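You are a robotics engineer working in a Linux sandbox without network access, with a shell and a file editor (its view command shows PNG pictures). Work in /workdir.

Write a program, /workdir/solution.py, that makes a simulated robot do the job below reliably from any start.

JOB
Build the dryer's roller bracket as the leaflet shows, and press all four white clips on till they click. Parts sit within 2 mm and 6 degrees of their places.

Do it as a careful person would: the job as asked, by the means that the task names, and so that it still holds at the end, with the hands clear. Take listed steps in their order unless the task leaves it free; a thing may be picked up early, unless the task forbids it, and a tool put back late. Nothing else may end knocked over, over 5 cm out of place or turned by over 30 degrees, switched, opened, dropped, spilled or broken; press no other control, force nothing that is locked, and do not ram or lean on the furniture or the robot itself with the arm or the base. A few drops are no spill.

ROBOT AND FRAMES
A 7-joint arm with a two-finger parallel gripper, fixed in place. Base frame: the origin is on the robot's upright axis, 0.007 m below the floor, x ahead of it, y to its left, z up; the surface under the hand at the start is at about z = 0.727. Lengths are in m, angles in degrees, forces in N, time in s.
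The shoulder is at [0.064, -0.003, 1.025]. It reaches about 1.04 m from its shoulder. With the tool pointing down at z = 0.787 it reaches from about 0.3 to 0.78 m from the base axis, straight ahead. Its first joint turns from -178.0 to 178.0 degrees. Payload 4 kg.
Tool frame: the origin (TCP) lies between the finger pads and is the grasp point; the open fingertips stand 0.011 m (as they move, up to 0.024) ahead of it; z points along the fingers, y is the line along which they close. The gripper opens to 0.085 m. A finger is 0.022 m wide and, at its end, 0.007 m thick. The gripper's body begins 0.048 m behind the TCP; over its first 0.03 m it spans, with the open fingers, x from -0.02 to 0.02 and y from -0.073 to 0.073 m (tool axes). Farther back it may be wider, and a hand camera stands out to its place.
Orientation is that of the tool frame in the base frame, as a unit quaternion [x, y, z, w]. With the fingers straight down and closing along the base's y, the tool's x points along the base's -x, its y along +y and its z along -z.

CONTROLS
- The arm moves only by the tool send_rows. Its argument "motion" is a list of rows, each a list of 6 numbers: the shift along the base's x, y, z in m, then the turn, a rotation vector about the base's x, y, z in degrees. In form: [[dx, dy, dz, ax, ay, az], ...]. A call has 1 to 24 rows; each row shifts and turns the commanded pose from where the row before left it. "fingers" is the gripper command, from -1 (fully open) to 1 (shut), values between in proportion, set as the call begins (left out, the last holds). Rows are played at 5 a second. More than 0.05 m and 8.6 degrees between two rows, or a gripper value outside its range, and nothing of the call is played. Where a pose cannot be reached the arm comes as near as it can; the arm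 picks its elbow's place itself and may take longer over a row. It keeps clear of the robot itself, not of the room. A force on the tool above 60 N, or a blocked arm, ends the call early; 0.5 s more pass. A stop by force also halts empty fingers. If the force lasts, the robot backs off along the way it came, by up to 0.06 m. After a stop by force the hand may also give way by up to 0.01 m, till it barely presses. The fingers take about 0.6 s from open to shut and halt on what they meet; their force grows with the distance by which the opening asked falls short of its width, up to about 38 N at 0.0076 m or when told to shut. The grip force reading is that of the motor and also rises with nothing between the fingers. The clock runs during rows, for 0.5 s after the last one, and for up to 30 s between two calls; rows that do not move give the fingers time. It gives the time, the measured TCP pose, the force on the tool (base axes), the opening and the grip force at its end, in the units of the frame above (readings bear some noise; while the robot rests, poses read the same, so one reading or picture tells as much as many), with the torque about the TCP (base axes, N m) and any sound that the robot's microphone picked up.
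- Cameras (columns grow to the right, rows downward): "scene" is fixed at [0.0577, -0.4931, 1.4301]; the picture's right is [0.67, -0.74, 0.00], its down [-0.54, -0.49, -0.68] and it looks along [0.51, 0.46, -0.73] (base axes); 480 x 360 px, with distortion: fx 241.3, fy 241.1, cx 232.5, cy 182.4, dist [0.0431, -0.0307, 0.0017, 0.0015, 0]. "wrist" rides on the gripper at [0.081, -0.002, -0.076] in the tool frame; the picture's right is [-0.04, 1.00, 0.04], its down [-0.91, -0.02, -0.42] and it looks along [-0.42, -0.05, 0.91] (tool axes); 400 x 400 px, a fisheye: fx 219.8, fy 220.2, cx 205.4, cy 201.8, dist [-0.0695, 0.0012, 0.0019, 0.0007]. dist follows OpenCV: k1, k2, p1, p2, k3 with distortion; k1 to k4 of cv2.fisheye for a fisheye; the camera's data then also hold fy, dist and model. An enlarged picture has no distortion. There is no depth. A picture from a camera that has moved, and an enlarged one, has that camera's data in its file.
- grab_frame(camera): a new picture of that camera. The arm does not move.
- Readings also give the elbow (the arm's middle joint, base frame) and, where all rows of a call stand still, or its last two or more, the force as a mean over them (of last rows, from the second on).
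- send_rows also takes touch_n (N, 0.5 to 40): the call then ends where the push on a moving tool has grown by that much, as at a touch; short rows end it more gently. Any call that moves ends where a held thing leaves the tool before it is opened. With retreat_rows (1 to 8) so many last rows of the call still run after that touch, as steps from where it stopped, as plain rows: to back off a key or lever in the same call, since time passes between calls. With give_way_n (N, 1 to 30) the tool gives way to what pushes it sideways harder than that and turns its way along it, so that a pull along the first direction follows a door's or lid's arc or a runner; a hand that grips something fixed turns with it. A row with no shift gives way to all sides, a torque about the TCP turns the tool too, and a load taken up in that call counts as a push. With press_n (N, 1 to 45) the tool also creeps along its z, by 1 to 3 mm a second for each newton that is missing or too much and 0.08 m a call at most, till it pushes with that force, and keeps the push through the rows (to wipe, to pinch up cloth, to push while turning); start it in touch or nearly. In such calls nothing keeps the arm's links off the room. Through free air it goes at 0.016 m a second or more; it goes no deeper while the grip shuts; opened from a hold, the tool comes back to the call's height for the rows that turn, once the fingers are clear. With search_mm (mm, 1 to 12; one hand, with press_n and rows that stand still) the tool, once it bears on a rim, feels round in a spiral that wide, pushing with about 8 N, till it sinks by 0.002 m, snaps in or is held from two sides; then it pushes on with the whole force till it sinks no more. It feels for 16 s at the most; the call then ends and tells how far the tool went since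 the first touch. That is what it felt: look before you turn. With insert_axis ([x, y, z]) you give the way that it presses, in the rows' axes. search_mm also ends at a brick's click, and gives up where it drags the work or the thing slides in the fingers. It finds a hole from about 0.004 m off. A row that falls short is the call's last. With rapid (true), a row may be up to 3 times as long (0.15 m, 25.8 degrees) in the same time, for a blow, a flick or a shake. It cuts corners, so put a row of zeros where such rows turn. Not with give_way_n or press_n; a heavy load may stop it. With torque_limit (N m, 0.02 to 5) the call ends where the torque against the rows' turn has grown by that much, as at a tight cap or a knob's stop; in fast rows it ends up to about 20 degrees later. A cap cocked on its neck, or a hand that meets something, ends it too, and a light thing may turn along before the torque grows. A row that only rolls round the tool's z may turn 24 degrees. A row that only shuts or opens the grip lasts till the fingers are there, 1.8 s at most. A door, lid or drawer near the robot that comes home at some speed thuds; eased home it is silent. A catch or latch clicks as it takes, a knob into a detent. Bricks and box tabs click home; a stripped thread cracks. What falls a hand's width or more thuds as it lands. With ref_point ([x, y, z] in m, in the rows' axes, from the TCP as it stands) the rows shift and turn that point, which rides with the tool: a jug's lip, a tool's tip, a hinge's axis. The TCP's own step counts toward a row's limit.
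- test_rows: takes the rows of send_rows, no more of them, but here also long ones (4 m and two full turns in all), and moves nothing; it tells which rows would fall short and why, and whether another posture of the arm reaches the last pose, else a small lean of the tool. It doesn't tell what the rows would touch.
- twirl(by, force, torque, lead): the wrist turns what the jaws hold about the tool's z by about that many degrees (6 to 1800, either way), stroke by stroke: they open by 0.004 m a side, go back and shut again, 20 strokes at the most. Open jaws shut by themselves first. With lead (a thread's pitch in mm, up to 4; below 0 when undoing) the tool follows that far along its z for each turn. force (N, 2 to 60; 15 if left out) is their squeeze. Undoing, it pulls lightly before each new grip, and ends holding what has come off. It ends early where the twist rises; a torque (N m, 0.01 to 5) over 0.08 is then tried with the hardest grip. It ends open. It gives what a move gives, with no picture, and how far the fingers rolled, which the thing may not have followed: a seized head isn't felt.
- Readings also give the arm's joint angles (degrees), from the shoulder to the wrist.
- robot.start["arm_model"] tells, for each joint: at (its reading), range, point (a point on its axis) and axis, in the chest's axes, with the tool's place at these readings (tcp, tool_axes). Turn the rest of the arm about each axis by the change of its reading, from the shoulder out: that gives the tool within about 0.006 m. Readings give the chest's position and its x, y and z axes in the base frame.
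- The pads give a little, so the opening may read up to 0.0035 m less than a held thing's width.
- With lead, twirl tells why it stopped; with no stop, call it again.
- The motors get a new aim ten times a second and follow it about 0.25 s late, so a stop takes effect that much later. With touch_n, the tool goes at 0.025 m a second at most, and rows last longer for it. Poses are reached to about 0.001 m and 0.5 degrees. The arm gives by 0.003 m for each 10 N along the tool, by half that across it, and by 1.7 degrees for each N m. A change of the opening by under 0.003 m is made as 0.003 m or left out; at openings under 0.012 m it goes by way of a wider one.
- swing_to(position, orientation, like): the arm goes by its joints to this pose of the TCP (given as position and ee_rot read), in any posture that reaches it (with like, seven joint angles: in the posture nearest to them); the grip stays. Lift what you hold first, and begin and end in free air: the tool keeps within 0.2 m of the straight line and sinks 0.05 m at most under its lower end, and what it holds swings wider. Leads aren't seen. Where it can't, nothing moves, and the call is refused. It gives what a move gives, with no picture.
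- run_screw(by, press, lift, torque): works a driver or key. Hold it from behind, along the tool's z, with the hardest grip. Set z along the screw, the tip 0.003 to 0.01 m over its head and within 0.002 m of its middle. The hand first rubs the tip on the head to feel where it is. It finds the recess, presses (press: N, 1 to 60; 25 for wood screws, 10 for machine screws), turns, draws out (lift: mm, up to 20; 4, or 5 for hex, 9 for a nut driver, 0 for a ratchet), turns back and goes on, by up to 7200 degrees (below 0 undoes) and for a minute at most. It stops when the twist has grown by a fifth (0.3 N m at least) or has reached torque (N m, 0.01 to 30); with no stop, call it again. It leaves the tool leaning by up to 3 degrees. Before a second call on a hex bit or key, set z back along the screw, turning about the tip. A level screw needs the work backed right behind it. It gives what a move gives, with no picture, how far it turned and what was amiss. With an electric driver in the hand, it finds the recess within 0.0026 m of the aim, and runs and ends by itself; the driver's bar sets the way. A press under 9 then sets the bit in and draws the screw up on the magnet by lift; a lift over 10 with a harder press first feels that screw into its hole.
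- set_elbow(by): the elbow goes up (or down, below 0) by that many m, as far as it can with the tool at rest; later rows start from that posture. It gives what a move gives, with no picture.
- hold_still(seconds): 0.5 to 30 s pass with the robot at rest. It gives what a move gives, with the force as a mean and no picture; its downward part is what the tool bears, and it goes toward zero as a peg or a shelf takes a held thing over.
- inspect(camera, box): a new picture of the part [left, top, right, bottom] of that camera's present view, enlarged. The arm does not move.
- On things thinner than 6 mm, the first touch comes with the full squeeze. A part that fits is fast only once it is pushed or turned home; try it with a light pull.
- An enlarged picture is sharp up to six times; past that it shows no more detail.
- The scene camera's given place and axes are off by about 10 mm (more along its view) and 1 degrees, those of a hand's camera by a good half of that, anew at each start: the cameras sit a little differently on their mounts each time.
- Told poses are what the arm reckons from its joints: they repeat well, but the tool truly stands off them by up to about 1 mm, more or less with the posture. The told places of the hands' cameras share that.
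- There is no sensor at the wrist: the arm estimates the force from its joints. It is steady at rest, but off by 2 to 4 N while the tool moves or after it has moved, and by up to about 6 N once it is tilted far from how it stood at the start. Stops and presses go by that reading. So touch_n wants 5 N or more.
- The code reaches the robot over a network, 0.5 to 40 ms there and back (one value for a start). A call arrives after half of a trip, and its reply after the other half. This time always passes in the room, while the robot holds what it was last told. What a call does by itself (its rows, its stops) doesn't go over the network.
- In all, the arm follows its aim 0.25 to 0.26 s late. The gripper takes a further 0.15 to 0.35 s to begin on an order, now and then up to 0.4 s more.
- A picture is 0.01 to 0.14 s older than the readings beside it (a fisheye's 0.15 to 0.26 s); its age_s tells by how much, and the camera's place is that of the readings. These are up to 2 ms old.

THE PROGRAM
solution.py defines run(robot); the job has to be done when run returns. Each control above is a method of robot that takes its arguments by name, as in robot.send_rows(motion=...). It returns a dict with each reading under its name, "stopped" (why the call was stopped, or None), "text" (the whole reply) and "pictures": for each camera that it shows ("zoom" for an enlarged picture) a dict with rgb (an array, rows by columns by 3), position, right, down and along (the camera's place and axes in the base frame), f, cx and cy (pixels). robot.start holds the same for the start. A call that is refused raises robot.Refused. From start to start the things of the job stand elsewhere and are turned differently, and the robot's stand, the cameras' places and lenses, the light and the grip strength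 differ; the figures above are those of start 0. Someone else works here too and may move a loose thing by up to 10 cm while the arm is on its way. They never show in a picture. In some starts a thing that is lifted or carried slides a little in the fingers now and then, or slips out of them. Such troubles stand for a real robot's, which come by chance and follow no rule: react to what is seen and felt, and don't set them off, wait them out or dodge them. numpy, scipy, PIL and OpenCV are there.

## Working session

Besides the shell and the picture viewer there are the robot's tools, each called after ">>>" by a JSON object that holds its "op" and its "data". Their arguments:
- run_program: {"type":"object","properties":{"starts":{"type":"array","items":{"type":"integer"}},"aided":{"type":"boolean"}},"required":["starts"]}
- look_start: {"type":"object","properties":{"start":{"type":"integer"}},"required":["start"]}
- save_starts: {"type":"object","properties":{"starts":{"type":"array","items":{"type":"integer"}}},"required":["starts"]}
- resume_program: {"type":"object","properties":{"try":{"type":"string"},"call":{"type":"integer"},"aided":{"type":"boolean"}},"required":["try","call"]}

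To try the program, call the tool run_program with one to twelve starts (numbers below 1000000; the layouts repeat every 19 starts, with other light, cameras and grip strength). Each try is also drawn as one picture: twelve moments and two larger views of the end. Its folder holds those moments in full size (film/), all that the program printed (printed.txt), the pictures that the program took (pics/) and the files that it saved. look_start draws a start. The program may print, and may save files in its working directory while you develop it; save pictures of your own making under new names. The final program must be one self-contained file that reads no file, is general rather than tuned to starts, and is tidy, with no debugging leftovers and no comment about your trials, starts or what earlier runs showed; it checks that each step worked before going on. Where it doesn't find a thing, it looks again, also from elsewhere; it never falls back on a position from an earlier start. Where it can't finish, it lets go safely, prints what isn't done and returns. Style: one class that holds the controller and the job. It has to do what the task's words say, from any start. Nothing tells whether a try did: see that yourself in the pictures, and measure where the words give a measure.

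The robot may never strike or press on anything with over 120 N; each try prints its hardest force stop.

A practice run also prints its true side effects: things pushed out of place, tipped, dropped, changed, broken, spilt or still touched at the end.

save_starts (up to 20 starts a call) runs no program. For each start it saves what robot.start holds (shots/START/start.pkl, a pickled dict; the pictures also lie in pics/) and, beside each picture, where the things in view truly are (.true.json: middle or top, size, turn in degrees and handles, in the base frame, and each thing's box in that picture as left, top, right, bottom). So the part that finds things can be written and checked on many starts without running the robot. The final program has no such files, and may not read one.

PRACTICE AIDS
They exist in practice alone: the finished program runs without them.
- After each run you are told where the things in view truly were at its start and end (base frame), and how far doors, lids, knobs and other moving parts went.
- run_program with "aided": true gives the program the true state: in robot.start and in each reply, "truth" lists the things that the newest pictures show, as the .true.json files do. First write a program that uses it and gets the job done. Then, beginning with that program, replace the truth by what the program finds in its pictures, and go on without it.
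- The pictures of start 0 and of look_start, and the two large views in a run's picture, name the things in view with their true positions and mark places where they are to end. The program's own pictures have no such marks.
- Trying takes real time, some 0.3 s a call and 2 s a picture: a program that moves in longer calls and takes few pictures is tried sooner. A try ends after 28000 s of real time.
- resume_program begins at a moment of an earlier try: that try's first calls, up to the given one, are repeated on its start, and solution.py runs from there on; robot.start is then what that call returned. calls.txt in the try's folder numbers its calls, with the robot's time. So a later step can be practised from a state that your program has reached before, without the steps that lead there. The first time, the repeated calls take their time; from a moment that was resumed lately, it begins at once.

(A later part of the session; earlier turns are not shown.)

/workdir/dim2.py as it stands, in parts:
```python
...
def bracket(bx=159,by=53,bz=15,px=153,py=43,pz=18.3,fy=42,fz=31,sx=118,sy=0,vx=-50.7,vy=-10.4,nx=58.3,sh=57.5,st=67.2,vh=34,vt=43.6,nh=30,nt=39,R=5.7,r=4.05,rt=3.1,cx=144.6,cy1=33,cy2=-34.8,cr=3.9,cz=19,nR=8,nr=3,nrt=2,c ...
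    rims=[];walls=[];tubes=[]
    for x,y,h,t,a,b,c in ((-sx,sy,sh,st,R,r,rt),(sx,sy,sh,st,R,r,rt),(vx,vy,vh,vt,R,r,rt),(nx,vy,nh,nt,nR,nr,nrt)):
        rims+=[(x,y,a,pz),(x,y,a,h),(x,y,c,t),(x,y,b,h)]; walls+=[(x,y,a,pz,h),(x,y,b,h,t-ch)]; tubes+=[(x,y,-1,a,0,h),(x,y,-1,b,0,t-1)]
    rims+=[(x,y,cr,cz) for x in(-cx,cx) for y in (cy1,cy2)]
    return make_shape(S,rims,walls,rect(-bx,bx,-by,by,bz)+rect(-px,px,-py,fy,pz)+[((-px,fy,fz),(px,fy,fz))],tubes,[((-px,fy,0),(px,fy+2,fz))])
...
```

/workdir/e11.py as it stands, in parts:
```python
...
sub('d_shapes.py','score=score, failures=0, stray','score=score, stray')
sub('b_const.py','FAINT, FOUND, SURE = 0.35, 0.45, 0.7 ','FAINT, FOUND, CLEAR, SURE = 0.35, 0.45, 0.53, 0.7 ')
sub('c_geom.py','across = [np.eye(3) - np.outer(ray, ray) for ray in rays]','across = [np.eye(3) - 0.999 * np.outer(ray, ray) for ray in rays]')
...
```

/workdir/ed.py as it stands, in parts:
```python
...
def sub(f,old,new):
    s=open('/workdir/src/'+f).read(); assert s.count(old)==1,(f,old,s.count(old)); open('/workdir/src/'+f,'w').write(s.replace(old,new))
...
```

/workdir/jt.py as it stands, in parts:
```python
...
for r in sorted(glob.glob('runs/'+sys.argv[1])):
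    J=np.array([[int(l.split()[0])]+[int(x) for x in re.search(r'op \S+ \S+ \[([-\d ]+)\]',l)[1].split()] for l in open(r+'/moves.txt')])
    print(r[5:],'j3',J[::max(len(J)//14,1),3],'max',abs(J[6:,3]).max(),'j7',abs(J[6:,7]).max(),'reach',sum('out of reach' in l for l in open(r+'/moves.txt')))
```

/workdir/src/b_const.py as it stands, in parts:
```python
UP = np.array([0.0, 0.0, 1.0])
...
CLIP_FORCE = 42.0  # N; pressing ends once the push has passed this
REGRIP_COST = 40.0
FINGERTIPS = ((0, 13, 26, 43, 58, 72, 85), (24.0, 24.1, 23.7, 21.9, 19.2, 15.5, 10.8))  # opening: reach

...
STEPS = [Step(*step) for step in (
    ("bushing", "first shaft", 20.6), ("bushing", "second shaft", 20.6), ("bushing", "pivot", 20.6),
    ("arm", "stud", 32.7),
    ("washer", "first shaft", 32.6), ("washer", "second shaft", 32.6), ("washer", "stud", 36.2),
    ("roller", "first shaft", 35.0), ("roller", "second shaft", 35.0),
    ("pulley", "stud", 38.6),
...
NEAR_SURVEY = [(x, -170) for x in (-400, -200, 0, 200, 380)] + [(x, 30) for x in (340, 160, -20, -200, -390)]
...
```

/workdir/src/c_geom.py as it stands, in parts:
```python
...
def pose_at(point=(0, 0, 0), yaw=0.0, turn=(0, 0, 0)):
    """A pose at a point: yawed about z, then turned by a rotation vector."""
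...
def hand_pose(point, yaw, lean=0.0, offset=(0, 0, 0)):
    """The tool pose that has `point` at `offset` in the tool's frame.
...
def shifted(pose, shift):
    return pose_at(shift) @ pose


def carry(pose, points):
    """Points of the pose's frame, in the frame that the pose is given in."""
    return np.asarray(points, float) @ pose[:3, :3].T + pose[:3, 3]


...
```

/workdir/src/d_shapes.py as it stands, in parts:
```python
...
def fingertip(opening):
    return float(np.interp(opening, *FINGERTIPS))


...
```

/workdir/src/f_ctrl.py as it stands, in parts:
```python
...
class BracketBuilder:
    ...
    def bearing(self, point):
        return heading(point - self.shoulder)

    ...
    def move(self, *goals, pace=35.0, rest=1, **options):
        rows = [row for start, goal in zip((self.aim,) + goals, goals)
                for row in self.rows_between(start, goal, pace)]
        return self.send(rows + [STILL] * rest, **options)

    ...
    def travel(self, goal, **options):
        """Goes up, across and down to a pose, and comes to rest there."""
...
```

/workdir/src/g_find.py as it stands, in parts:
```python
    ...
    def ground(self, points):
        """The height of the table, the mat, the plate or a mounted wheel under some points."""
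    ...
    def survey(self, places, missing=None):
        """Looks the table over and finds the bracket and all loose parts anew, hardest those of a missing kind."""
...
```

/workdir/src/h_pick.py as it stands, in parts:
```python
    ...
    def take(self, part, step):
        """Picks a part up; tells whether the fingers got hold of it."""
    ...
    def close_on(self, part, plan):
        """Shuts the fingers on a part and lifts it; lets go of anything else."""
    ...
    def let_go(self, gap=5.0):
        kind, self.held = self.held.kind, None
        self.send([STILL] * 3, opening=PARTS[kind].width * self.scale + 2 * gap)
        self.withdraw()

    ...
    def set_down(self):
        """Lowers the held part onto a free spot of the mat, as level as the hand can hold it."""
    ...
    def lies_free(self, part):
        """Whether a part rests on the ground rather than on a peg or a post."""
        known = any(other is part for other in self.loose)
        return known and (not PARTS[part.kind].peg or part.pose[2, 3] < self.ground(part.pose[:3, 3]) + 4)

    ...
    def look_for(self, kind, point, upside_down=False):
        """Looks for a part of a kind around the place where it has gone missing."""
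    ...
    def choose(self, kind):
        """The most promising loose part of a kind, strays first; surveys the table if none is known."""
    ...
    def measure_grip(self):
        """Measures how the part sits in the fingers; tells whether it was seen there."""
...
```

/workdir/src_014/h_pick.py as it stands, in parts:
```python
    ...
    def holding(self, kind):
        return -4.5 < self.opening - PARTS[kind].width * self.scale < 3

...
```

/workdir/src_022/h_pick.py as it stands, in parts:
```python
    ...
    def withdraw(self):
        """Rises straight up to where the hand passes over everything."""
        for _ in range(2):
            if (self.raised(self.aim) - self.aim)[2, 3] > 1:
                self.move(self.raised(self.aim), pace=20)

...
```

```bash
cd /workdir && cat src/g_find.py src/h_pick.py
```

```text
    # ------------------------------------------------------------ finding

    def ground(self, points):
        """The height of the table, the mat, the plate or a mounted wheel under some points."""
        heights = -MAT_THICKNESS * (depth_in(self.mat, points) < -MAT_RIM)
        places = local(self.bracket, points)[..., :2] / self.scale
        heights = np.where(np.all(np.abs(places) < BRACKET_HALF, axis=-1), PLATE_HEIGHT, heights)
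        for kind, post, height in self.done:
            if kind in ("roller", "pulley"):
                on_wheel = norm(places - (POSTS[post].x, POSTS[post].y)) < PARTS[kind].radius
                heights = np.where(on_wheel, height + PARTS[kind].height, heights)
        return self.level + heights * self.scale

    def scenery(self, points):
        """How high the tub beside the mat and the leaflet behind it stand over some points."""
        x, y, _ = np.moveaxis(local(self.mat.pose, points), -1, 0)
        tub = 60.0 * ((x > self.mat.length / 2 + 26) & (y > -self.mat.width / 2 - 20))
        return np.maximum(tub, (x > 70) * np.clip(1.7 * (y - self.mat.width / 2 - 10), 0, 280))

    def middle(self, kind, pose):
        return carry(pose, PARTS[kind].height / 2 * self.scale * UP)

    def seat(self, post, height):
        """The pose at a height on a post."""
        return self.bracket @ pose_at(np.array([POSTS[post].x, POSTS[post].y, height]) * self.scale)

    def mounted(self):
        """Shapes and poses of what is on the bracket."""
        return [(self.kit[kind], self.seat(post, height)) for kind, post, height in self.done]

    def identify(self, view, kind, point, radius, floors=(), sharp_views=()):
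        """The part of this kind that a view shows within `radius` of a point, or None.

        It may stand on the ground, on its peg, or at one of the heights in `floors`.
        """
        shape, best = self.kit[kind], None
        floors = [*floors, self.ground(point) + PARTS[kind].peg * self.scale, self.ground(point)]
        floors = [z for index, z in enumerate(floors) if all(abs(z - other) > 3 for other in floors[:index])]
        for tipped in (False, True):
            poses = [shifted(stance, (*point[:2], z)) for z in floors[:1 if sharp_views else None]
                     for stance in stances(kind, self.scale, tipped)]
            if tipped and best and best.score > SURE:
                break
            for match in search_shape(view, shape, poses, radius, 2.0 if radius > 100 else 0.7)[:6 + 6 * tipped]:
                fit = fit_part(sharp_views or [view], kind, shape, match.pose)
                if fit.score > (best.score + 0.03 * tipped if best else FOUND) and fit.weakest > 0.3 \
                        and has_colour(view, kind, shape, fit.pose, self.scale):
                    best = make_part(kind, fit.pose, fit.score)
                    best.weakest = fit.weakest  # DEBUG
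        return best

    def spot(self, view, kind, any_stance=False):
        """The parts of a kind in a view from above."""
        if kind == "arm":
            return [part for part in [self.identify(view, kind, view.pose[:3, 3], 130)] if part]
        size, places, found = PARTS[kind], [], []
        for floor in (size.peg, -MAT_THICKNESS) + (POSTS["pivot"].shoulder, POSTS["stud"].shoulder) * any_stance:
            places += likely_places(view, kind, self.kit[kind], self.level + (floor + size.height) * self.scale)
        places = [point for _, point in sorted(places, key=lambda place: -place[0])]
        if any_stance:
            places += lumps(view, size.radius, self.level + size.radius)
        for index, point in enumerate(places):
            if all(norm((point - other)[:2]) > 10 for other in places[:index]) and not self.scenery(point) \
                    and in_picture(view, project(view, point + ring(0.7 * size.radius, 0))).all():
                found.append(self.identify(view, kind, point, 12))
        return [part for part in found if part]

    def covers(self, kind, pose, part):
        """Whether a part's middle lies inside a thing, so that it can only be a detail of that."""
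        x, y, _ = local(pose, self.middle(part.kind, part.pose)) / self.scale
        if kind == "arm":
            return abs(x + 17) < 70 and abs(y) < 14 and part.kind in ("arm", "bushing")
        return np.hypot(x, y) < 11

    def remember(self, parts):
        """Adds those parts to the loose ones that are neither known nor mounted."""
        for part in sorted(parts, key=lambda part: (part.kind != "arm", -part.score)):
            known = [(other.kind, other.pose) for other in self.loose]
            known += [(kind, self.seat(post, height)) for kind, post, height in self.done]
            if not any(self.covers(kind, pose, part) for kind, pose in known):
                self.loose.append(part)

    def look_down(self, point):
        """A view of the table around a point; None if the arm cannot get there."""
        goals = [self.above(point, 330, self.bearing(point), lean) for lean in (10, 25, 40)]
        goal = next((goal for goal in goals if self.slack(goal) > 20), None)
        if goal is None or norm(goal[:2, 3] - self.shoulder[:2]) < 260:
            return None
        self.travel(goal, opening=None if self.holding() else FULL_OPENING)
        return self.close_view(point, 140)

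    def measure_mat(self, views):
        """Takes the mat's place and size, and what stands on it, from views that cover it."""
        plan = make_plan(mosaic(views, self.mat.pose[:3, 3], 520, 1.5), self.mat.pose, 440, 1.0)
        blueness = excess(plan.rgb, 2, 0)
        blue = blueness > 0.5 * np.median(blueness[depth_in(self.mat, plan.points) > 0])
        mat = max(blobs(plan, ndimage.binary_opening(blue, iterations=2)), key=lambda blob: blob.area)
        self.trace("mat", mat.length, mat.width, "scale", self.scale * 330, mat.length / MAT_LENGTH * 330)  # DEBUG
        if abs(mat.length / MAT_LENGTH - self.scale) < 0.015:
            mat.pose = mat.pose @ pose_at(yaw=180 * (mat.pose[:3, 1] @ self.mat.pose[:3, 1] < 0))
            self.mat, self.scale = mat, mat.length / MAT_LENGTH
            self.kit = make_kit(self.scale)
        raised = ndimage.binary_opening((blueness < 0) & (depth_in(self.mat, plan.points) > 3), iterations=2)
        self.fixtures = plan.points[::3, ::3][raised[::3, ::3]] + 12 * UP

    def find_bracket(self, views):
        whole = mosaic(views, self.mat.pose[:3, 3] + 19 * self.scale * UP, 520, 1.5)
        poses = [pose_at(self.mat.pose[:3, 3], yaw) for yaw in range(180)]
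        fits = [fit_shape(views, self.kit["bracket"], match.pose @ pose_at(yaw=flip), (3, 3, 0.5, 0, 0, 2))
                for match in search_shape(whole, self.kit["bracket"], poses, 380, 2.0)[:3] for flip in (0, 180)]
        best = max(fits, key=score_of)
        self.trace("bracket", best.pose[:3, 3], heading(best.pose[:3, 0]), np.array([f.score for f in fits]))  # DEBUG
        if best.score < FAINT:
            raise RuntimeError("the bracket was not found")
        self.bracket = best.pose

    def survey(self, places, missing=None):
        """Looks the table over and finds the bracket and all loose parts anew, hardest those of a missing kind."""
        views = [view for view in (self.look_down(carry(self.mat.pose, (x, y, 0))) for x, y in places) if view]
        self.measure_mat(views)
        self.find_bracket(views)
        start = carry(self.mat.pose, (0, 10 - self.mat.width / 2, 11 * self.scale))
        arm = self.identify(mosaic(views, start, 560, 1.5), "arm", start, 440, sharp_views=views)
        self.loose = []
        self.remember([arm] * bool(arm) + [part for view in views for kind in PARTS if kind != "arm"
                                           for part in self.spot(view, kind, kind == missing)])
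        for part in self.loose:
            if not PARTS[part.kind].peg:
                away = norm((self.fixtures - self.middle(part.kind, part.pose))[:, :2])
                self.fixtures = self.fixtures[away > PARTS[part.kind].radius + 0.5 * PARTS[part.kind].height]
        self.trace("loose", *[f"{p.kind[0]}{p.score * 100:.0f}" for p in self.loose])  # DEBUG

    def examine(self, part, yaw, floors=()):
        """Looks straight down on a part from close; returns the view, or None if the part has gone."""
        size, point = PARTS[part.kind], self.middle(part.kind, part.pose)
        self.travel(min((self.raised(self.above(point, 3.2 * size.radius, turn, lean)) for lean in (0, 10, 20, 30)
                         for turn in (yaw, self.bearing(point))),
                        key=lambda hand: self.strain(hand) + abs(wrap(heading(hand[:3, 0]) - yaw)) / 10))
        view = self.close_view(point, size.radius + 22)
        seen = self.identify(view, part.kind, point, 20, [part.pose[2, 3], *floors])
        self.mark(part.kind, seen, "examine")  # DEBUG
        if seen is None:
            return None
        part.pose, part.score = seen.pose, seen.score
        return view

    def post_views(self, point, hand, radius, forward=35, aside=55):
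        """Views of a point on a post from the left and from the right, with the hand turned like `hand`."""
        views = []
        for side in (-aside, aside):
            eye = carry(pose_at(point, heading(hand[:3, 0])), (forward, side, 0))
            self.travel(self.within_reach(self.raised(shifted(hand, eye - (hand @ self.camera @ self.mount)[:3, 3]))))
            views.append(self.close_view(point, radius))
            views[-1].screens += self.mounted()
        return views

    def locate(self, views, kind, pose):
        """Measures a part that two views show near a pose."""
        shape = self.kit[kind]
        pose = max((fit_part(views, kind, shape, shifted(pose, lift * UP)) for lift in (0, -3, 3, -7, 7)),
                   key=score_of).pose
        if tilt_of(pose) < (1.5 if kind == "arm" else 5):
            pose = pose_at(pose[:3, 3], heading(pose[:3, 0]))
        return triangulate(views, shape, [pose, pose], PARTS[kind].height / 2 * self.scale * UP)

    def measure_post(self, name, hand):
        """Looks at a post from two sides and moves the bracket's pose onto it; tells whether it was seen."""
        shape, point = self.kit[name], self.seat(name, POSTS[name].shoulder)[:3, 3]
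        for forward, aside in ((35, 55), (5, 60)):
            views = self.post_views(point, hand, 20, forward, aside)
            poses = [search_shape(view, shape, [self.bracket], 8, 0.25)[0].pose for view in views]
            fit = triangulate(views, shape, poses, local(self.bracket, point + 4 * UP))
            self.mark(name, fit, "post", self.bracket, 2)  # DEBUG
            if fit.score > FAINT and fit.miss < 1.2 and abs(fit.pose[2, 3] - self.level) < 3:
                self.bracket = fit.pose
                return True
        return False

    # ------------------------------------------------------------ choosing a grip

    def strain(self, hand):
        """A cost for how hard a pose is on the arm."""
        roll = abs(wrap(heading(hand[:3, 1]) + 90 - self.bearing(hand[:3, 3])))
        short = max(28 - self.slack(hand), 0)
        return ((short / 8) ** 4 + (roll / 70) ** 2 + (max(roll - 140, 0) / 5) ** 2
                + ((180 - tilt_of(hand)) / 12) ** 2)

    def obstacles(self, point, but=None):
        """Points on the tops of what stands around a point."""
        steps = np.arange(-180, 181, 4.0)
        grid = point + np.dstack(np.meshgrid(steps, steps)).reshape(-1, 2) @ self.mat.pose[:3, :2].T
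        grid[:, 2] = self.ground(grid) + self.scenery(grid)
        things = [(self.kit[part.kind], part.pose) for part in self.loose if part is not but]
        things += self.mounted() + [(self.kit["bracket"], self.bracket)]
        points = np.vstack([grid, self.fixtures] + [carry(pose, shape.points) for shape, pose in things])
        return points[norm((points - point)[:, :2]) < 180]

    @staticmethod
    def crowding(hand, width, gap, obstacles):
        """A cost for how near the hand and its camera come to some points."""
        points = local(hand, obstacles)
        boxes = np.vstack([hand_boxes(width, gap), [CAMERA_BOX]])
        aside = np.maximum(boxes[:, None, 0, :2] - points[:, :2], points[:, :2] - boxes[:, None, 1, :2]).max(axis=2)
        room = np.maximum(aside, 3 * (points[:, 2] - boxes[:, None, 1, 2])).min(axis=1, initial=99)
        return float(np.sum(np.clip(5 - room, 0, None) ** 2))

    def grip_on(self, part, step, yaw, lean):
        """The tool's pose, in the part's frame, that takes the part across its middle."""
        size, tip = PARTS[part.kind], fingertip(PARTS[part.kind].width * self.scale)
        if lean > MOST_LEAN and tilt_of(part.pose) > 30:
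            return hand_pose(size.height / 2 * self.scale * UP, yaw, lean, (0, 0, tip - size.width / 4))
        bite = max(size.bite, step.height + 1.7 - entry_of(step))
        if tilt_of(part.pose) < 8:
            bite = max(bite, min(self.ground(part.pose[:3, 3]) - part.pose[2, 3], 0) - 0.6)
        back = 0.0 if size.period else np.clip(lean / 4, -5, 5)
        point = (bite + (FINGER_HALF_WIDTH - abs(back)) * abs(direction(lean)[1])) * UP
        if part.kind == "clip":
            point += 3.6 * self.scale * direction(90 - 2 * yaw) + (lean > MOST_LEAN) * (10 * direction(yaw) + UP)
        return hand_pose(point, yaw, lean, (-back, 0, tip))

    def weakness(self, kind, grip):
        """A cost for a grip in which the arm would droop, or that would only nip a thin part."""
        if kind == "arm":
            return 6 * grip[1, 1] ** 2
        edge = grip[2, 3] + (fingertip(PARTS[kind].width * self.scale) + grip[:2, 2] @ grip[:2, 3]) / grip[2, 2]
        return 3 * max(edge + 2 - PARTS[kind].height / 2, 0) ** 2

    def best_turn(self, step, grip):
        """The turn on its seat, of those that the part's symmetry allows, that is easiest with this grip."""
        seat = self.seat(step.post, step.height)
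        turns = [pose_at(yaw=yaw) for yaw in range(0, 360, PARTS[step.kind].period or 15)]
        return min(turns, key=lambda turn: self.strain(seat @ turn @ grip))

    def seat_strain(self, step, grip):
        """How hard it is to mount a part with this grip; at most as hard as to take it anew."""
        if 180 - tilt_of(grip) > MOST_LEAN:
            return REGRIP_COST
        return min(self.strain(self.seat(step.post, step.height) @ self.best_turn(step, grip) @ grip), REGRIP_COST)

    def plan_grip(self, part, step):
        """The grip, and the gap beside each finger, that keep clearest and reach both part and seat."""
        width = PARTS[part.kind].width * self.scale
        obstacles = self.obstacles(part.pose[:3, 3], part)
        if tilt_of(part.pose) < 8:
            obstacles = obstacles[obstacles[:, 2] > part.pose[2, 3] + (3 if self.lies_free(part) else 8)]
        options, leans = [], (-20, -10, 0, 5, 10, 15, 20, 26) + (45, 60, 75) * (tilt_of(part.pose) > 30)
        for yaw in range(0, 360, 60 if part.kind == "clip" else 15):
            for lean in (TURN_OVER_LEAN,) if part.upside_down and self.lies_free(part) else leans:
                grip = self.grip_on(part, step, yaw, lean)
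                strain = self.strain(part.pose @ grip) + self.seat_strain(step, grip)
                options.append((strain + self.weakness(part.kind, grip), grip))
        best = SimpleNamespace(cost=np.inf)
        for strain, grip in sorted(options, key=lambda option: option[0]):
            for gap, risk in ((8, 0), (5, 1.5), (3, 5)):
                if strain + risk < best.cost:
                    cost = strain + risk + self.crowding(part.pose @ grip, width, gap, obstacles)
                    if cost < best.cost:
                        best = SimpleNamespace(cost=cost, crowding=cost - strain, grip=grip, gap=gap)
        return best

    # ------------------------------------------------------------ picking

    def settle(self, goal, tolerance, **options):
        """Comes down onto a pose, and does so again while friction leaves the tool beside it."""
        arrived = self.move(goal, pace=12, rest=2, **options)
        for _ in range(3):
            if not arrived or (apart(goal, self.hand) < tolerance and abs((goal - self.hand)[2, 3]) < 0.8):
                break
            if (self.hand - goal)[2, 3] > 1.6:
                return False
            self.trim_aim()
            arrived = self.move(shifted(goal, 3 * UP + 1.5 * (goal - self.hand)[:3, 3]), goal, pace=6, rest=2)
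        return arrived

    def approach(self, part, step):
        """Measures a part from above and from just over its grip; returns that grip's plan, or None if it is not there."""
        size = PARTS[part.kind]
        from_above = self.examine(part, heading((part.pose @ self.plan_grip(part, step).grip)[:3, 0]))
        if from_above is None:
            return None
        plan = self.plan_grip(part, step)
        self.travel(shifted(part.pose @ plan.grip, (size.height + 22) * UP),
                    opening=size.width * self.scale + 2 * plan.gap)
        from_grip = self.close_view(self.middle(part.kind, part.pose), min(size.radius + 8, 55))
        fit = self.locate([from_above, from_grip], part.kind, part.pose)
        self.mark(part.kind, fit, "hover", part.pose, 2)  # DEBUG
        if fit.score < FAINT or fit.miss > 1.5:
            return None
        part.pose = fit.pose
        return plan

    def take(self, part, step):
        """Picks a part up; tells whether the fingers got hold of it."""
        plan = self.approach(part, step)
        if plan is None:
            self.forget(part)
            if part.score > SURE:
                self.look_for(part.kind, part.pose[:3, 3])
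            return False
        if on_edge(part) or (plan.crowding > 60 / (1 + 5 * self.misses_at(part)) and self.lies_free(part)):
            self.drag(part)
            return False
        goal = part.pose @ plan.grip
        self.trace("plan", plan.cost, plan.crowding, "gap", plan.gap, "lean", 180 - tilt_of(plan.grip), "slack", self.slack(goal))  # DEBUG
        self.move(shifted(goal, (PARTS[part.kind].height + 6) * UP))
        if not self.settle(goal, 0.8, touch_n=8):
            self.withdraw()
            return False
        return self.close_on(part, plan)

    def close_on(self, part, plan):
        """Shuts the fingers on a part and lifts it; lets go of anything else."""
        size = PARTS[part.kind]
        self.send([STILL] * 4, opening=max(size.width * self.scale - 10, 0))
        grip, start = np.linalg.inv(part.pose) @ self.hand, self.aim
        grip = shifted(grip, grip[:3, 1] * (grip[:3, 1] @ (plan.grip - grip)[:3, 3]))
        self.trace("closed", self.opening - size.width * self.scale, self.reading["gripper_force"], (grip - plan.grip)[:3, 3], self.reading["ft_force"])  # DEBUG
        if part.upside_down:
            grip = pose_at(size.height * self.scale * UP, turn=(0, 180, 0)) @ grip
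        self.held = SimpleNamespace(kind=part.kind, grip=grip, hand=self.hand)
        if self.holding():
            self.move(shifted(start, 12 * UP), pace=5, rest=0)
            if (self.aim - self.hand)[2, 3] < 6:
                self.forget(part)
                self.withdraw()
                return True
            self.move(start)
        self.let_go(plan.gap)
        return False

    def let_go(self, gap=5.0):
        kind, self.held = self.held.kind, None
        self.send([STILL] * 3, opening=PARTS[kind].width * self.scale + 2 * gap)
        self.withdraw()

    def room_at(self, spot, but=None):
        """How far the ground round a spot is level and bare."""
        points = self.obstacles(spot, but)
        return norm((points - spot)[abs(points[:, 2] - self.ground(spot)) > 2, :2]).min(initial=60)

    def set_down(self):
        """Lowers the held part onto a free spot of the mat, as level as the hand can hold it."""
        kind, in_hand, options = self.held.kind, np.linalg.inv(self.held.grip), []
        hand = min((hand_pose((0, 0, 0), 0, lean, self.middle(kind, in_hand)) for lean in range(-45, 51, 5)),
                   key=lambda hand: tilt_of(hand @ in_hand))
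        points = np.vstack([carry(hand @ in_hand, np.vstack([self.kit[kind].points, (0, 0, 0)])),
                            finger_corners(hand, self.opening)])
        hand = shifted(hand, (1 - points[:, 2].min()) * UP)
        for spot in carry(self.mat.pose, [(x, y, 0) for x in range(-330, 331, 30) for y in range(-105, 106, 30)]):
            obstacles, room = self.obstacles(spot), self.room_at(spot)
            obstacles = obstacles[obstacles[:, 2] > self.level + 2]
            for turn in range(-90, 91, 30):
                goal = pose_at(spot, self.bearing(spot) + turn) @ hand
                options.append((self.strain(goal) + self.crowding(goal, self.opening, 5, obstacles)
                                + apart(goal, self.hand) / 100 - room, goal))
        goal = min(options, key=lambda option: option[0])[1]
        self.trace("SETDOWN", goal[:3, 3], tilt_of(hand @ in_hand), min(o[0] for o in options))  # DEBUG
        self.travel(shifted(goal, 25 * UP))
        self.move(goal, pace=6, touch_n=8)

    def lies_free(self, part):
        """Whether a part rests on the ground rather than on a peg or a post."""
        known = any(other is part for other in self.loose)
        return known and (not PARTS[part.kind].peg or part.pose[2, 3] < self.ground(part.pose[:3, 3]) + 4)

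    def drag(self, part):
        """Slides a part, with the fingertips on top of it, to where it has room; one on its edge falls over."""
        points = carry(part.pose, self.kit[part.kind].points)
        top, ways, lead = np.r_[points[:, :2].mean(axis=0), points[:, 2].max()], ring(1, 0), 0
        if on_edge(part):
            ways, lead = np.outer((1, -1), direction(heading(part.pose[:3, 2]))), 16
        way = max(ways, key=lambda way: sum(self.room_at(top + length * way, part) for length in (12, 25)))
        start = min((hand_pose(top - lead * way - (3.5 + lead / 4) * UP, heading(way) + turn, lean, (0, 0, fingertip(0)))
                     for turn in (-90, 0, 90, 180) for lean in (0, 10, 20)), key=self.strain)
        self.trace("DRAG", part.kind, top, way)  # DEBUG
        self.travel(shifted(start, 15 * UP), opening=0)
        self.move(start, pace=6, touch_n=8)
        self.move(shifted(self.aim, 25 * way), pace=5, touch_n=12)
        self.withdraw()
        self.forget(part)
        self.look_for(part.kind, top)

    def forget(self, part):
        self.loose = [other for other in self.loose if other is not part]

    def look_for(self, kind, point, upside_down=False):
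        """Looks for a part of a kind around the place where it has gone missing."""
        view, known = self.look_down(np.r_[point[:2], self.level]), len(self.loose)
        self.remember(self.spot(view, kind, any_stance=True) if view else [])
        for part in self.loose[known:]:
            part.stray, part.upside_down = True, upside_down
        self.mark(kind, self.loose[known] if self.loose[known:] else None, "found")  # DEBUG
        self.trace("candidates", *[p.score for p in self.loose[known:]])  # DEBUG

    def misses_at(self, part):
        return sum(miss.kind == part.kind and self.covers(miss.kind, miss.pose, part) for miss in self.misses)

    def promise(self, part):
        return part.score - 0.12 * self.misses_at(part)

    def choose(self, kind):
        """The most promising loose part of a kind, strays first; surveys the table if none is known."""
        for places in (None, NEAR_SURVEY, NEAR_SURVEY + FAR_SURVEY):
            if places:
                self.survey(places, kind)
            parts = [part for part in self.loose if part.kind == kind and self.promise(part) > FOUND]
            if parts:
                return max(parts, key=lambda part: (part.stray, self.promise(part)))
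        raise RuntimeError(f"no loose {kind} was found")

    def measure_grip(self):
        """Measures how the part sits in the fingers; tells whether it was seen there."""
        kind = self.held.kind
        shape, pose = self.kit[kind], self.hand @ np.linalg.inv(self.held.grip)
        if kind == "arm":
            views = [self.close_view(carry(pose, (x * self.scale, 0, 3)), 32) for x in (-64, 24)]
        else:
            views = [self.close_view(self.middle(kind, pose), PARTS[kind].radius + 10)]
        fit = fit_shape(views, shape, pose, freedom(kind, 0.5, 0.05, 3 * (kind == "arm")))
        self.mark(kind, fit, "held", pose, len(views))  # DEBUG
        swung = [pose_at(pose[:3, 3] + rise * UP, turn=angle * self.hand[:3, 1]) @ shifted(pose, -pose[:3, 3])
                 for rise in (0, -5) for angle in (0, -8, 8, -18, 18)]
        guesses = [pose] + [match.pose for match in search_shape(views[0], shape, swung, 10, 0.4)[:4]]
        slid = max((fit_shape(views, shape, guess, freedom(kind, 3, 3, 6)) for guess in guesses), key=score_of)
        self.mark(kind, slid, "free", pose, 0)  # DEBUG
        if slid.score > fit.score + 0.3 * (kind != "arm") * (1 - min(apart(fit.pose, pose), 1.1) ** 2):
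            fit = slid
            self.mark(kind, fit, "SLID", pose, len(views))  # DEBUG
        if fit.score > FAINT:
            self.held.grip = np.linalg.inv(fit.pose) @ self.hand
        return fit.score > FAINT
```

```bash
cd /workdir && cat src/i_place.py; cat build.py x_drop.py dbg.py res.py j.py
```

```text
    # ------------------------------------------------------------ mounting

    def measure_posts(self, step, hand):
        """Moves the bracket's pose onto the posts that a part goes on; tells whether they were seen."""
        feet = []
        for post in posts_of(step):
            if not self.measure_post(post, hand):
                return False
            feet.append(self.seat(post, 0))
        if len(feet) == 2:
            pin, pivot = feet
            self.bracket = pose_at(pivot[:3, 3], heading((pin - pivot)[:3, 3])) @ np.linalg.inv(pivot) @ self.bracket
        return True

    def feel_in(self, start, depth):
        """Sinks by `depth` while circling, so that a bore slips over its post; tells whether it did."""
        for radius, sunk in ((1.0, 0.0), (2.0, 0.8)):
            path = [radius * (0.2 + 0.8 * share) * direction(1260 * share) - depth * max(share, sunk) * UP
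                    for share in np.linspace(0, 1, 21)]
            if not self.move(*(shifted(start, shift) for shift in path + [-depth * UP]), rest=2):
                break
            self.trace("feel", radius, (self.hand - self.aim)[:3, 3], self.reading["ft_force"])  # DEBUG
            if (self.hand - start)[2, 3] + depth < 1.4:
                return True
        return False

    def lower(self, step, turn):
        """Lowers the held part from above its post to its seat; tells whether it slipped over the post."""
        def hand_at(height):
            return self.seat(step.post, height) @ turn @ self.held.grip

        end = step.height + max(0.3, 0.4 - finger_corners(self.held.grip, self.opening)[:, 2].min())
        begin = max(entry_of(step), end) + 1
        self.move(hand_at(top_of(step) + 5), pace=12)
        if not (self.settle(hand_at(begin), 0.5, touch_n=8) and self.feel_in(hand_at(begin), min(begin - end, 4.5))):
            return False
        for _ in range(3):
            way = np.r_[(self.hand - self.aim)[:2, 3], (hand_at(end) - self.aim)[2, 3]]
            arrived = self.move(shifted(self.aim, way), pace=5, rest=2, touch_n=10)
            self.trace("lowered", arrived, (self.hand - hand_at(end))[:3, 3], self.reading["ft_force"])  # DEBUG
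            if arrived or (self.hand - hand_at(end))[2, 3] < 3 or not self.holding():
                break
        return True

    def put_on(self, step):
        """Brings the held part onto its post; tells whether it got there."""
        for _ in range(4):
            if not self.holding() or self.seat_strain(step, self.held.grip) >= REGRIP_COST:
                break
            turn = self.best_turn(step, self.held.grip)
            if not self.measure_posts(step, self.seat(step.post, step.height) @ turn @ self.held.grip):
                self.survey(NEAR_SURVEY)
                continue
            self.travel(self.seat(step.post, top_of(step) + 14) @ turn @ self.held.grip)
            if not (self.holding() and self.measure_grip()):
                break
            if self.seat_strain(step, self.held.grip) < REGRIP_COST and self.lower(step, turn):
                return True
            self.withdraw()
        return False

    def seated(self, step):
        """The pose of the step's part if two views show it in its place, else None."""
        size, seat = PARTS[step.kind], self.seat(step.post, step.height)
        for post in posts_of(step):
            point = self.seat(post, step.height + min(size.height, 10))[:3, 3]
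            views = self.post_views(point, self.aim, min(size.radius, 29) + 8)
            for view in views:
                view.screens.append((self.kit[post], self.bracket))
            turns = [seat @ pose_at(yaw=yaw) for yaw in (range(-60, 60, 6) if step.kind == "clip" else [0])]
            fit = self.locate(views, step.kind, search_shape(views[0], self.kit[step.kind], turns, 2, 0.3)[0].pose)
            self.mark(step.kind, fit, "seated", seat, 2)  # DEBUG
            self.trace("turned", turn_between(seat, fit.pose))  # DEBUG
            rise, turn = (fit.pose - seat)[2, 3], turn_between(seat, fit.pose)
            placed = apart(fit.pose, seat) < 3 and abs(rise - 0.3) < 1.5 + 2.4 * (step.kind == "clip")
            if fit.score < CLEAR or not placed or abs(turn[2]) > 4 or norm(turn) > 9:
                return None
        return fit.pose

    def hanging(self, step):
        """The step's part if it is on its post in any way, else None."""
        seat = self.seat(step.post, step.height)
        part = make_part(step.kind, seat, 0.0)
        top = self.seat(step.post, top_of(step))[2, 3]
        seen = self.examine(part, self.bearing(seat[:3, 3]), np.arange(seat[2, 3], top + 3, 4))
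        self.mark(step.kind, part if seen else None, "HUNG", seat)  # DEBUG
        return part if seen and (tilt_of(part.pose) < 50 or part.score > SURE) else None

    def mount_part(self, step):
        """Gets a part onto its seat, and fetches it back from wherever else it ends up."""
        stuck, clicks = None, self.clicks
        for _ in range(20):
            self.trace("=====", tuple(step))  # DEBUG
            part, stuck = stuck or self.choose(step.kind), None
            taken = self.take(part, step)
            if taken:
                if not self.put_on(step) and self.holding():
                    self.set_down()
                part.pose = self.held.hand @ np.linalg.inv(self.held.grip)
                self.let_go()
            else:
                self.misses.append(part)
            if apart(part.pose, self.seat(step.post, step.height)) < 30:
                pose = self.seated(step)
                if pose is not None and (step.kind != "clip" or self.snap_clip(step, pose, clicks)):
                    return
                stuck = self.hanging(step)
            if stuck:
                stuck.upside_down = pose is not None  # a clip clicks only with its right face up
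            elif taken:
                self.look_for(step.kind, part.pose[:3, 3], step.kind == "clip" and tilt_of(part.pose) > 100)
        raise RuntimeError(f"the {step.kind} would not go on")

    def press_clip(self, pose):
        """Presses on a clip's hub, a fingertip on each side of the post, till it clicks."""
        hub, clicks = carry(pose, PARTS["clip"].height * self.scale * UP), self.clicks
        start = min((hand_pose(hub + 2 * UP, self.bearing(hub), lean, (-FINGER_HALF_WIDTH * bool(lean), 0, fingertip(11)))
                     for lean in (0, 8, 14, 20, 26)), key=self.strain)
        self.travel(shifted(start, 10 * UP), opening=11)
        self.settle(start, 0.5)
        for _ in range(16):
            force = np.array(self.reading["ft_force"])
            astray = self.reading["stopped"] or apart(self.hand, start) > 4 or (start - self.hand)[2, 3] > 8
            if self.clicks > clicks or force[2] > CLIP_FORCE or astray:
                break
            self.send([np.r_[force[:2] / 6 * (force[2] > 5), -3, 0, 0, 0], STILL, STILL])
            self.trace("press", (self.hand - start)[:3, 3], self.reading["ft_force"], self.reading.get("heard"))  # DEBUG
        self.move(start, pace=6)
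        self.send([STILL] * 2, opening=20)
        self.withdraw()

    def snap_clip(self, step, pose, clicks):
        """Presses a seated clip home; tells whether the count of clicks has grown."""
        for _ in range(2):
            if self.clicks == clicks and pose is not None:
                self.press_clip(pose)
                pose = self.seated(step)
        if self.clicks > clicks and pose is None:
            print(f"The clip on the {step.post} has clicked, but was not seen square on its seat.")
        return self.clicks > clicks

    def assemble(self):
        for step in STEPS[len(self.done):]:
            self.mount_part(step)
            self.done.append(step)
            self.checkpoint()  # DEBUG

    def build(self):
        washers = self.find_mat()
        if not any(self.calibrate(washer) for washer in sorted(washers, key=lambda point: abs(norm((point - self.shoulder)[:2]) - 540))):
            raise RuntimeError("the camera could not be calibrated")
        if (self.mat.pose[:3, 3] - self.shoulder) @ self.mat.pose[:3, 1] < 0:
            self.mat.pose = self.mat.pose @ pose_at(yaw=180)
        self.survey(NEAR_SURVEY)
        self.checkpoint()  # DEBUG
        self.assemble()

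    def finish(self):
        """Puts down what the hand still holds, and takes the hand well clear."""
        self.withdraw()
        if self.holding():
            self.set_down()
            self.let_go()
        self.stand_clear()


def run(robot):
    builder = BracketBuilder(robot)
    for stage in (builder.build, builder.finish):
        try:
            stage()
        except (RuntimeError, robot.Refused) as trouble:
            print(f"Stopped: {trouble}.")
    for kind, post, _ in STEPS[len(builder.done):]:
        print(f"Not done: the {kind} at the {post}.")
"""python3 build.py [final | extra_file] : joins src/* into solution.py; lines ending in '# DEBUG' and dbg.py are left out of the final one"""
import glob,sys
src=''.join(open(f).read() for f in sorted(glob.glob('/workdir/src/[a-y]_*.py')))
if sys.argv[1:]==['final']:
    src=''.join(l for l in src.splitlines(True) if '# DEBUG' not in l)
else:
    src+='\n'+open('/workdir/dbg.py').read()+''.join(open(f).read() for f in sys.argv[1:])
compile(src,'solution.py','exec'); open('/workdir/solution.py','w').write(src); print(len(src.splitlines()),'lines')

_put_on = BracketBuilder.put_on
DROPPED = set()
def _dropping(self, step):
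    if step in DROPPED or not self.holding(): return _put_on(self, step)
    DROPPED.add(step)
    rng = np.random.default_rng(int(abs(self.hand[0, 3]) * 1000))
    over = self.seat(step.post, top_of(step) + 14) @ self.best_turn(step, self.held.grip) @ self.held.grip
    yaw = heading(over[:3, 0])
    a, b = (shifted(self.raised(over), -45 * direction(yaw) + s * direction(yaw + 90)) for s in (-55, 55))
    leg = rng.choice(4, p=[.15, .35, .25, .25]); ends = [self.aim, self.aim, a, b, over]
    if leg > 1: self.move(*ends[2:leg + 1], rest=3)
    rows = self.rows_between(self.aim, ends[leg + 1], 35); k = int(rng.uniform(0, 1) * len(rows))
    if k: self.send(rows[:k])
    w = PARTS[step.kind].width * self.scale
    self.send((rows[k:k + 4] + [STILL] * 4)[:4], opening=w + 8)
    self.send([STILL] * 2, opening=max(w - 10, 0))
    self.trace('TESTDROP', step.kind, leg, self.hand[:3, 3])
    return False
BracketBuilder.put_on = _dropping
import pickle, sys, time
np.set_printoptions(precision=2, suppress=True, linewidth=220, legacy='1.25')
LOG = []; TXT = open('log.txt', 'w'); CALLS = [0]; TRUTH = [[]]
def _trace(self, *a):
    print(f"[{CALLS[0]} {self.reading['time']:.0f}s p{len(LOG)-1}]", *[round(x, 2) if isinstance(x, float) else x for x in a], file=TXT, flush=True)
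BracketBuilder.trace = _trace
class Spy:
    def __init__(s, r): s.r = r; s.start = r.start; s.Refused = r.Refused; s.last = r.start; s.calls = open('moves.txt', 'w')
    def __getattr__(s, n):
        def f(**k):
            r = getattr(s.r, n)(**k); CALLS[0] += 1
            fr = sys._getframe(1); st = []
            while fr and len(st) < 5: st.append(fr.f_code.co_name); fr = fr.f_back
            if 'position' in r:
                s.last = r
                std = ('time','position','ee_rot','ft_force','wrist_torque','opening','gripper_force','joint','elbow','chest','mean force')
                print(CALLS[0], '<'.join(x for x in st if x not in ('send','move','run'))[:28], len(k.get('motion', [])), np.sum(k.get('motion', [[0]*6]), 0)[:3] * 1000, {a: b for a, b in k.items() if a not in ('motion','like','orientation','position')} or '', np.array(r['position']) * 1000, 'F', r['ft_force'], 'op', round(r['opening'] * 1000, 1), r['gripper_force'], np.round(r['joint angles']).astype(int), [l[:150] for l in r['text'].split('\n') if not l.startswith(std)] or '', file=s.calls, flush=True)
            for c, p in r.get('pictures', {}).items():
                TRUTH[0] = r.get('truth') or []
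                LOG.append(dict(tag=st[1], pic=p, reading={a: s.last[a] for a in ('position','ee_rot','opening')}, truth=r.get('truth'), call=CALLS[0], fits=[]))
            return r
        return f
def dump(**k): pickle.dump(dict(log=LOG, **k), open('log.pkl', 'wb'))
import copy, traceback
STATES = {}
def _mark(self, kind, fit, label, ref=None, n=1):
    if fit is None: return self.trace(label, kind, 'NONE')
    for e in LOG[len(LOG) - n:]: e['fits'] = [(kind, fit.pose, f"{label} {fit.score:.2f}")]
    if ref is None: self.trace(label, kind, fit.score, fit.pose[:3, 3], 'tilt', tilt_of(fit.pose))
    else:
        R = pose_at(yaw=heading(self.hand[:3, 0]))[:3, :3]
        self.trace(label, kind, fit.score, (fit.pose - ref)[:3, 3] @ R, f'miss {fit.miss:.2f}' if hasattr(fit, 'miss') else np.round(turn_between(ref, fit.pose) @ R, 1))
def _checkpoint(self):
    STATES[CALLS[0]] = copy.deepcopy({k: v for k, v in vars(self).items() if k not in ('robot', 'reading', 'hand', 'kit', 'done')} | dict(done=len(self.done))); self.trace('checkpoint', CALLS[0])
BracketBuilder.mark = _mark; BracketBuilder.checkpoint = _checkpoint
def run(robot):
    b = BracketBuilder(Spy(robot))
    try: b.build(); print('built', round(b.reading['time']))
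    except Exception as e: print(len(b.done), repr(e)); print(traceback.format_exc(), file=TXT, flush=True)
    try: b.finish()
    except Exception as e: print('finish', repr(e)); print(traceback.format_exc(), file=TXT, flush=True)
    finally: dump(mount=b.mount, mat=b.mat, scale=b.scale, bracket=b.bracket, truth=robot.start.get('truth'), states=STATES)
"""res.py RUN CALL [body.py]: builds a solution that resumes with the state of the last checkpoint at or before CALL"""
import sys,pickle,glob,base64,zlib,os
S=pickle.load(open(glob.glob('runs/'+sys.argv[1])[0]+'/log.pkl','rb'))['states']
k=max(c for c in S if c<=int(sys.argv[2])); print('checkpoints',list(S),'using',k)
body=open(sys.argv[3]).read() if len(sys.argv)>3 else 'def job(b):\n    b.assemble()\n'
open('x_res.py','w').write(f'''
import base64, zlib
STATE = {base64.b64encode(zlib.compress(pickle.dumps(S[k])))!r}
{body}
def _build(b):
    vars(b).update(pickle.loads(zlib.decompress(base64.b64decode(STATE)))); b.kit = make_kit(b.scale); b.done = STEPS[:b.done]; job(b)
def _init(b, robot): b.robot = robot; b.clicks = 0; b.held = None; b.misses = []; b.note(robot.start)
BracketBuilder.build = _build; BracketBuilder.__init__ = _init
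''')
os.system('python3 build.py x_res.py')
def job(b):
    step = STEPS[4]; b.aim = b.hand; w = 27 * b.scale
    for place in (0, 1):
      part = b.choose('washer'); b.take(part, step)
      if place: b.set_down()
      else:
        g = hand_pose(carry(b.bracket, (5, -5, 21.5 * b.scale)), b.bearing(b.bracket[:3, 3]), 0, (0, 0, fingertip(w))); b.travel(shifted(g, 20 * UP)); b.move(g, pace=6, touch_n=8)
      part.pose = pose_at((*b.hand[:2, 3], b.ground(b.hand[:3, 3]))); b.let_go(); b.loose.append(part)
      try:
       for style in ('plain', 'soft', 'steps'):
        print(style, end=' ')
        for dz in ((-2, -3.5, -5, -7) if style == 'plain' else (.5, 0, -.6, -1.5, -3.5)):
            plan = b.approach(part, step)
            z = float(b.ground(part.pose[:3, 3]))
            goal = hand_pose((*part.pose[:2, 3], z + (dz if style != 'press' else 0)), heading((part.pose @ plan.grip)[:3, 0]), 0, (0, 0, fingertip(w)))
            b.move(shifted(goal, (8 - dz) * UP), opening=w + 11, rest=3); b.settle(shifted(goal, (1 - dz) * UP), .8); b.move(goal, pace=3, rest=2)
            z0 = b.hand[2, 3]
            if style == 'press': b.send([STILL] * 5, press_n=dz); z0 = b.hand[2, 3]; b.send([STILL] * 5, opening=w - 10, press_n=dz); b.aim = b.hand
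            else:
                for o in dict(plain=[-10], soft=[-2], steps=[7.5, 4.3, 1.1, -2.1])[style]: b.send([STILL] * 4, opening=w + o)
            o1, z1 = b.opening - w, b.hand[2, 3]
            b.move(shifted(goal, (10 - dz) * UP), pace=5, rest=4); o2 = b.opening - w
            b.move(shifted(goal, (2.5 - dz) * UP), pace=5); b.send([STILL] * 3, opening=w + 10); b.withdraw()
            print('%s:%.1f/%.1f %s' % (dz, z0 - z - fingertip(w), z1 - z - fingertip(w), 'OK' if o2 > -4 else 'slip' if o1 > -4 else 'miss'), end=' | ')
        print('seen', round(part.pose[2, 3] - z, 1))
      except Exception as e: print(repr(e))
      b.forget(part)
```

```bash
cd /workdir && ls runs | tr '\n' ' '; echo; for d in runs/01[3-9]_* runs/02[0-3]_*; do if [ -f $d/moves.txt ]; then grep -H "left the tool" $d/moves.txt | awk '{print $1,$2}' | sed 's/runs\///; s/\/moves.txt//' ; fi; done | tr '\n' ';'; cat st.py; cat ed.py; cat dev.py
```

```text
002_start0 004_start0 005_start0 006_start0 007_start0 008_start1 009_start11 009_start12 009_start13 009_start17 009_start2 009_start3 009_start4 009_start5 009_start6 009_start7 009_start8 009_start9 010_start0 011_start0 012_start0 013_start0 014_start0 014_start13 014_start5 014_start8 015_start1 015_start10 015_start11 015_start13 015_start2 015_start3 015_start4 015_start6 015_start7 015_start9 016_start12 016_start14 016_start15 016_start16 016_start17 016_start18 020_start12 021_start16 021_start204 021_start212 021_start231 021_start234 021_start247 021_start256 021_start257 022_start204 022_start205 022_start211 022_start223 022_start238 022_start256 023_start205 024_start17 024_start18 024_start205 024_start216 024_start239 024_start256 025_start256 026_start211 027_start211 
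014_start13:402 take<mount_part<assemble<bui;015_start11:300 travel<post_views<measure_po;015_start2:480 travel<post_views<measure_po;015_start2:523 feel_in<lower<put_on;015_start7:58 travel<post_views<measure_po;016_start12:525 take<mount_part<assemble;016_start18:322 take<mount_part<assemble;016_start18:333 take<mount_part<assemble<bui;016_start18:668 press_clip<mount_clip<assemb;021_start257:298 withdraw<close_on<take;022_start205:337 travel<put_on<mount_part;022_start205:477 travel<look_down<<genexpr>;022_start205:649 travel<look_down<<genexpr>;022_start223:84 travel<post_views<measure_po;022_start256:57 withdraw<close_on<take;"""st.py GLOB: one short string per step. X drop, f found/F none, e/E examine, h/H hover, c/C closed, S setdown, D drag, U hung, V survey, s/Z seated, p/P post"""
import re,sys,glob
for r in sorted(glob.glob('runs/'+sys.argv[1])):
    out=[];last=None
    for l in open(r+'/log.txt'):
        m=re.match(r'\[(\d+) \d+s p(-?\d+)\] (.*)',l)
        if not m:
            if 'Error' in l and not l.startswith(' '): out.append(['',l.strip()])
            continue
        t=m[3]; w=t.split(); n=[float(x) for x in re.findall(r'-?\d+\.?\d*',t)]; c=''
        if w[0]=='=====':
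            if t!=last: out.append([f"{w[1][2:5]}@{m[1]}",''])
            else: c='|'
            last=t
        elif w[0]=='TESTDROP': c='X'+w[2]
        elif w[0] in('found','examine'): c=w[0][0].upper() if 'NONE' in t else ('(%d)'%n[-1] if w[0]=='examine' and n[-1]>12 else '')
        elif w[0]=='hover': c='H'*(n[0]<.35 or n[-1]>1.5)
        elif w[0]=='closed': c='c' if -4.5<n[0]<3 else 'C'
        elif w[0]=='seated': c='Z'*(n[0]<.53 or abs(n[3]-.3)>1.5+2.4*(w[1]=='clip'))
        elif w[0]=='post': c='P'*(n[0]<.35 or n[-1]>1.2)
        elif w[0]=='HUNG': c='U'*('NONE' not in t)
        else: c=dict(SETDOWN='S',DRAG='D',loose='V').get(w[0],'')
        if out: out[-1][1]+=c
    print('##',r[5:],len(out),'steps;',*[f'{a}:{b}' for a,b in out if not re.fullmatch(r'c(X\dZ?E?(\|c)?)?',b)])
import re
def sub(f,old,new):
    s=open('/workdir/src/'+f).read(); assert s.count(old)==1,(f,old,s.count(old)); open('/workdir/src/'+f,'w').write(s.replace(old,new))
def fn(f,name,new):
    """replace a function or method (with its decorator left alone)"""
    s=open('/workdir/src/'+f).read(); m=re.search(r'^( *)def '+name+r'\(.*?\n(?=\n*(?:\1[^ \n]|[^ \n]|\Z))',s,re.S|re.M); assert m,name
    open('/workdir/src/'+f,'w').write(s[:m.start()]+new.lstrip('\n')+s[m.end():])
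def add(f,new): open('/workdir/src/'+f,'a').write(new)
import pickle,glob,sys,os,time,json
import numpy as np,cv2
np.set_printoptions(precision=2,suppress=True,linewidth=200)
exec(compile(''.join(open(f).read() for f in sorted(glob.glob('/workdir/src/[a-y]_*.py'))),'/workdir/solution.py','exec'))
def draw(view,items,sz=600,text=''):
    k=sz/view.rgb.shape[1]; im=cv2.resize(view.rgb[...,::-1],(sz,sz),interpolation=cv2.INTER_CUBIC).copy()
    for shape,pose in items:
        p,_=outline(view,shape,pose)
        for u in project(view,carry(pose,p)): cv2.circle(im,tuple(np.round(((u+.5)*k-.5)*16).astype(int).tolist()),14,(255,0,255),-1,cv2.LINE_AA,4)
    cv2.putText(im,text,(4,14),0,.5,(0,0,0),3); cv2.putText(im,text,(4,14),0,.5,(255,255,255),1)
    return im
def grid(ims,cols,out='/workdir/v/m.png'):
    ims=list(ims)
    while len(ims)%cols: ims.append(ims[0]*0)
    cv2.imwrite(out,np.vstack([np.hstack(ims[i:i+cols]) for i in range(0,len(ims),cols)]))
def offline(L):
    b=BracketBuilder.__new__(BracketBuilder); b.scale=L['scale']; b.kit=make_kit(b.scale); b.mat=L['mat']; b.mount=L['mount']; b.bracket=L.get('bracket'); b.trace=lambda *a:print(*a); b.mark=lambda *a:None
    return b
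def load(r,call=None):
    L=pickle.load(open(glob.glob('/workdir/runs/'+r)[0]+'/log.pkl','rb')); b=offline(L); b.done=[]; b.loose=[]; b.held=None
    if call:
        vars(b).update(L['states'][max(c for c in L['states'] if c<=call)])
        if isinstance(b.done,int): b.done=STEPS[:b.done]
    return L,b,lambda i:make_view(L['log'][i]['pic'],L['mount'])
```

```bash
cd /workdir && python3 st.py '024_*' && python3 - <<'E'
from ed import *
sub('b_const.py','REGRIP_COST = 40.0\n','NIP_DEPTH = 5.0  # by which the fingertips aim below the ground, so as not to ride up on a flat washer\nREGRIP_COST = 40.0\n')
sub('h_pick.py','''            self.withdraw()
            return False
        return self.close_on(part, plan)
''','''            self.withdraw()
            return False
        if part.kind == "washer" and self.lies_free(part):
            self.move(shifted(goal, -NIP_DEPTH * UP), pace=3, rest=2)
        return self.close_on(part, plan)
''')
sub('h_pick.py','''grip, start = np.linalg.inv(part.pose) @ self.hand, self.aim
''','''grip, start = np.linalg.inv(part.pose) @ self.hand, shifted(self.aim, (self.hand - self.aim)[2, 3] * UP)
''')
sub('h_pick.py','''                return True
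            self.move(start)
        self.let_go(plan.gap)''','''                return True
        self.move(start)
        self.let_go(plan.gap)''')
E
cat > j.py <<'E'
def job(b):
    global NIP_DEPTH
    step = STEPS[4]; b.aim = b.hand; w = 27 * b.scale
    for place in (0, 1):
      part = b.choose('washer'); b.take(part, step); print('place', place, end=' ')
      for NIP_DEPTH in (4, 4, 4, 4, 5.5, 5.5, 5.5, 5.5, 7, 7, 7, 7, 9, 9, 9):
        if b.holding():
            if place: b.set_down()
            else:
                g = hand_pose(carry(b.bracket, (5, 25, 21.5 * b.scale)), b.bearing(b.bracket[:3, 3]), 0, (0, 0, fingertip(w))); g[:2, 3] = carry(b.bracket, (5, -5, 0))[:2]; b.travel(shifted(g, 20 * UP)); b.move(g, pace=6, touch_n=8)
            part.pose = pose_at((*b.hand[:2, 3], b.ground(b.hand[:3, 3]))); b.let_go(); b.loose.append(part)
        ok = b.take(part, step); h = b.holding()
        if h: b.travel(shifted(b.aim, (30, 0, 0))); m = b.measure_grip()
        print(NIP_DEPTH, ('OK%.1f' % (b.held.grip[2, 3] - fingertip(w)) if b.holding() else 'late') if h else 'slip' if ok else 'miss', end=' | ')
        if ok and not b.holding(): b.let_go(); b.look_for('washer', part.pose[:3, 3]); part = b.choose('washer')
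      if b.holding(): b.set_down(); b.let_go(); b.survey(NEAR_SURVEY)
      print()
E
python3 res.py 022_start211 48 j.py | tail -1
```

```text
## 024_start17 8 steps; was@236:cX3ZE|cS|C|D|D|C|C|E|(42)|(42)|(42)|(42)|c was@428:cX1|C|C|C|C|D|C||D|C|C|D|c|C|D|C|D|C|D|D :RuntimeError: the washer would not go on
## 024_start18 5 steps; bus@45:cX1|E|c bus@128:E|V(89)|(89)cX2|c arm@203:cX3Z(119)UF|VV :RuntimeError: no loose arm was found
## 024_start205 5 steps; bus@45:cX1|(89)|(90)|(87)D|H|c bus@124:cX1|(86)cS|c bus@185:E|cX1|c arm@227:cX3ZE|(93)H|(93)H|VV :RuntimeError: no loose arm was found
## 024_start216 5 steps; bus@128:E|cX1|c arm@170:cX3F|VV :RuntimeError: no loose arm was found
## 024_start239 4 steps; bus@137:cX1|(86)|(87)D|(87)D|(92)H|E|VV :RuntimeError: no loose bushing was found
## 024_start256 10 steps; bus@48:cX0F|c bus@87:cX1|(87)cS|c|c bus@161:VcX2|c arm@221:cX3ZEF|V(46)cS|c was@316:cX2|C|C|C|c was@391:cX1|C|C|C|C|C|c was@476:cX3ZU|HZU|EZE|Vc rol@611:cX2F|VV :RuntimeError: no loose roller was found
checkpoints [48, 74, 99, 124, 159, 187, 212, 237, 265, 291, 316, 341, 366, 410, 450, 495, 538] using 48
```

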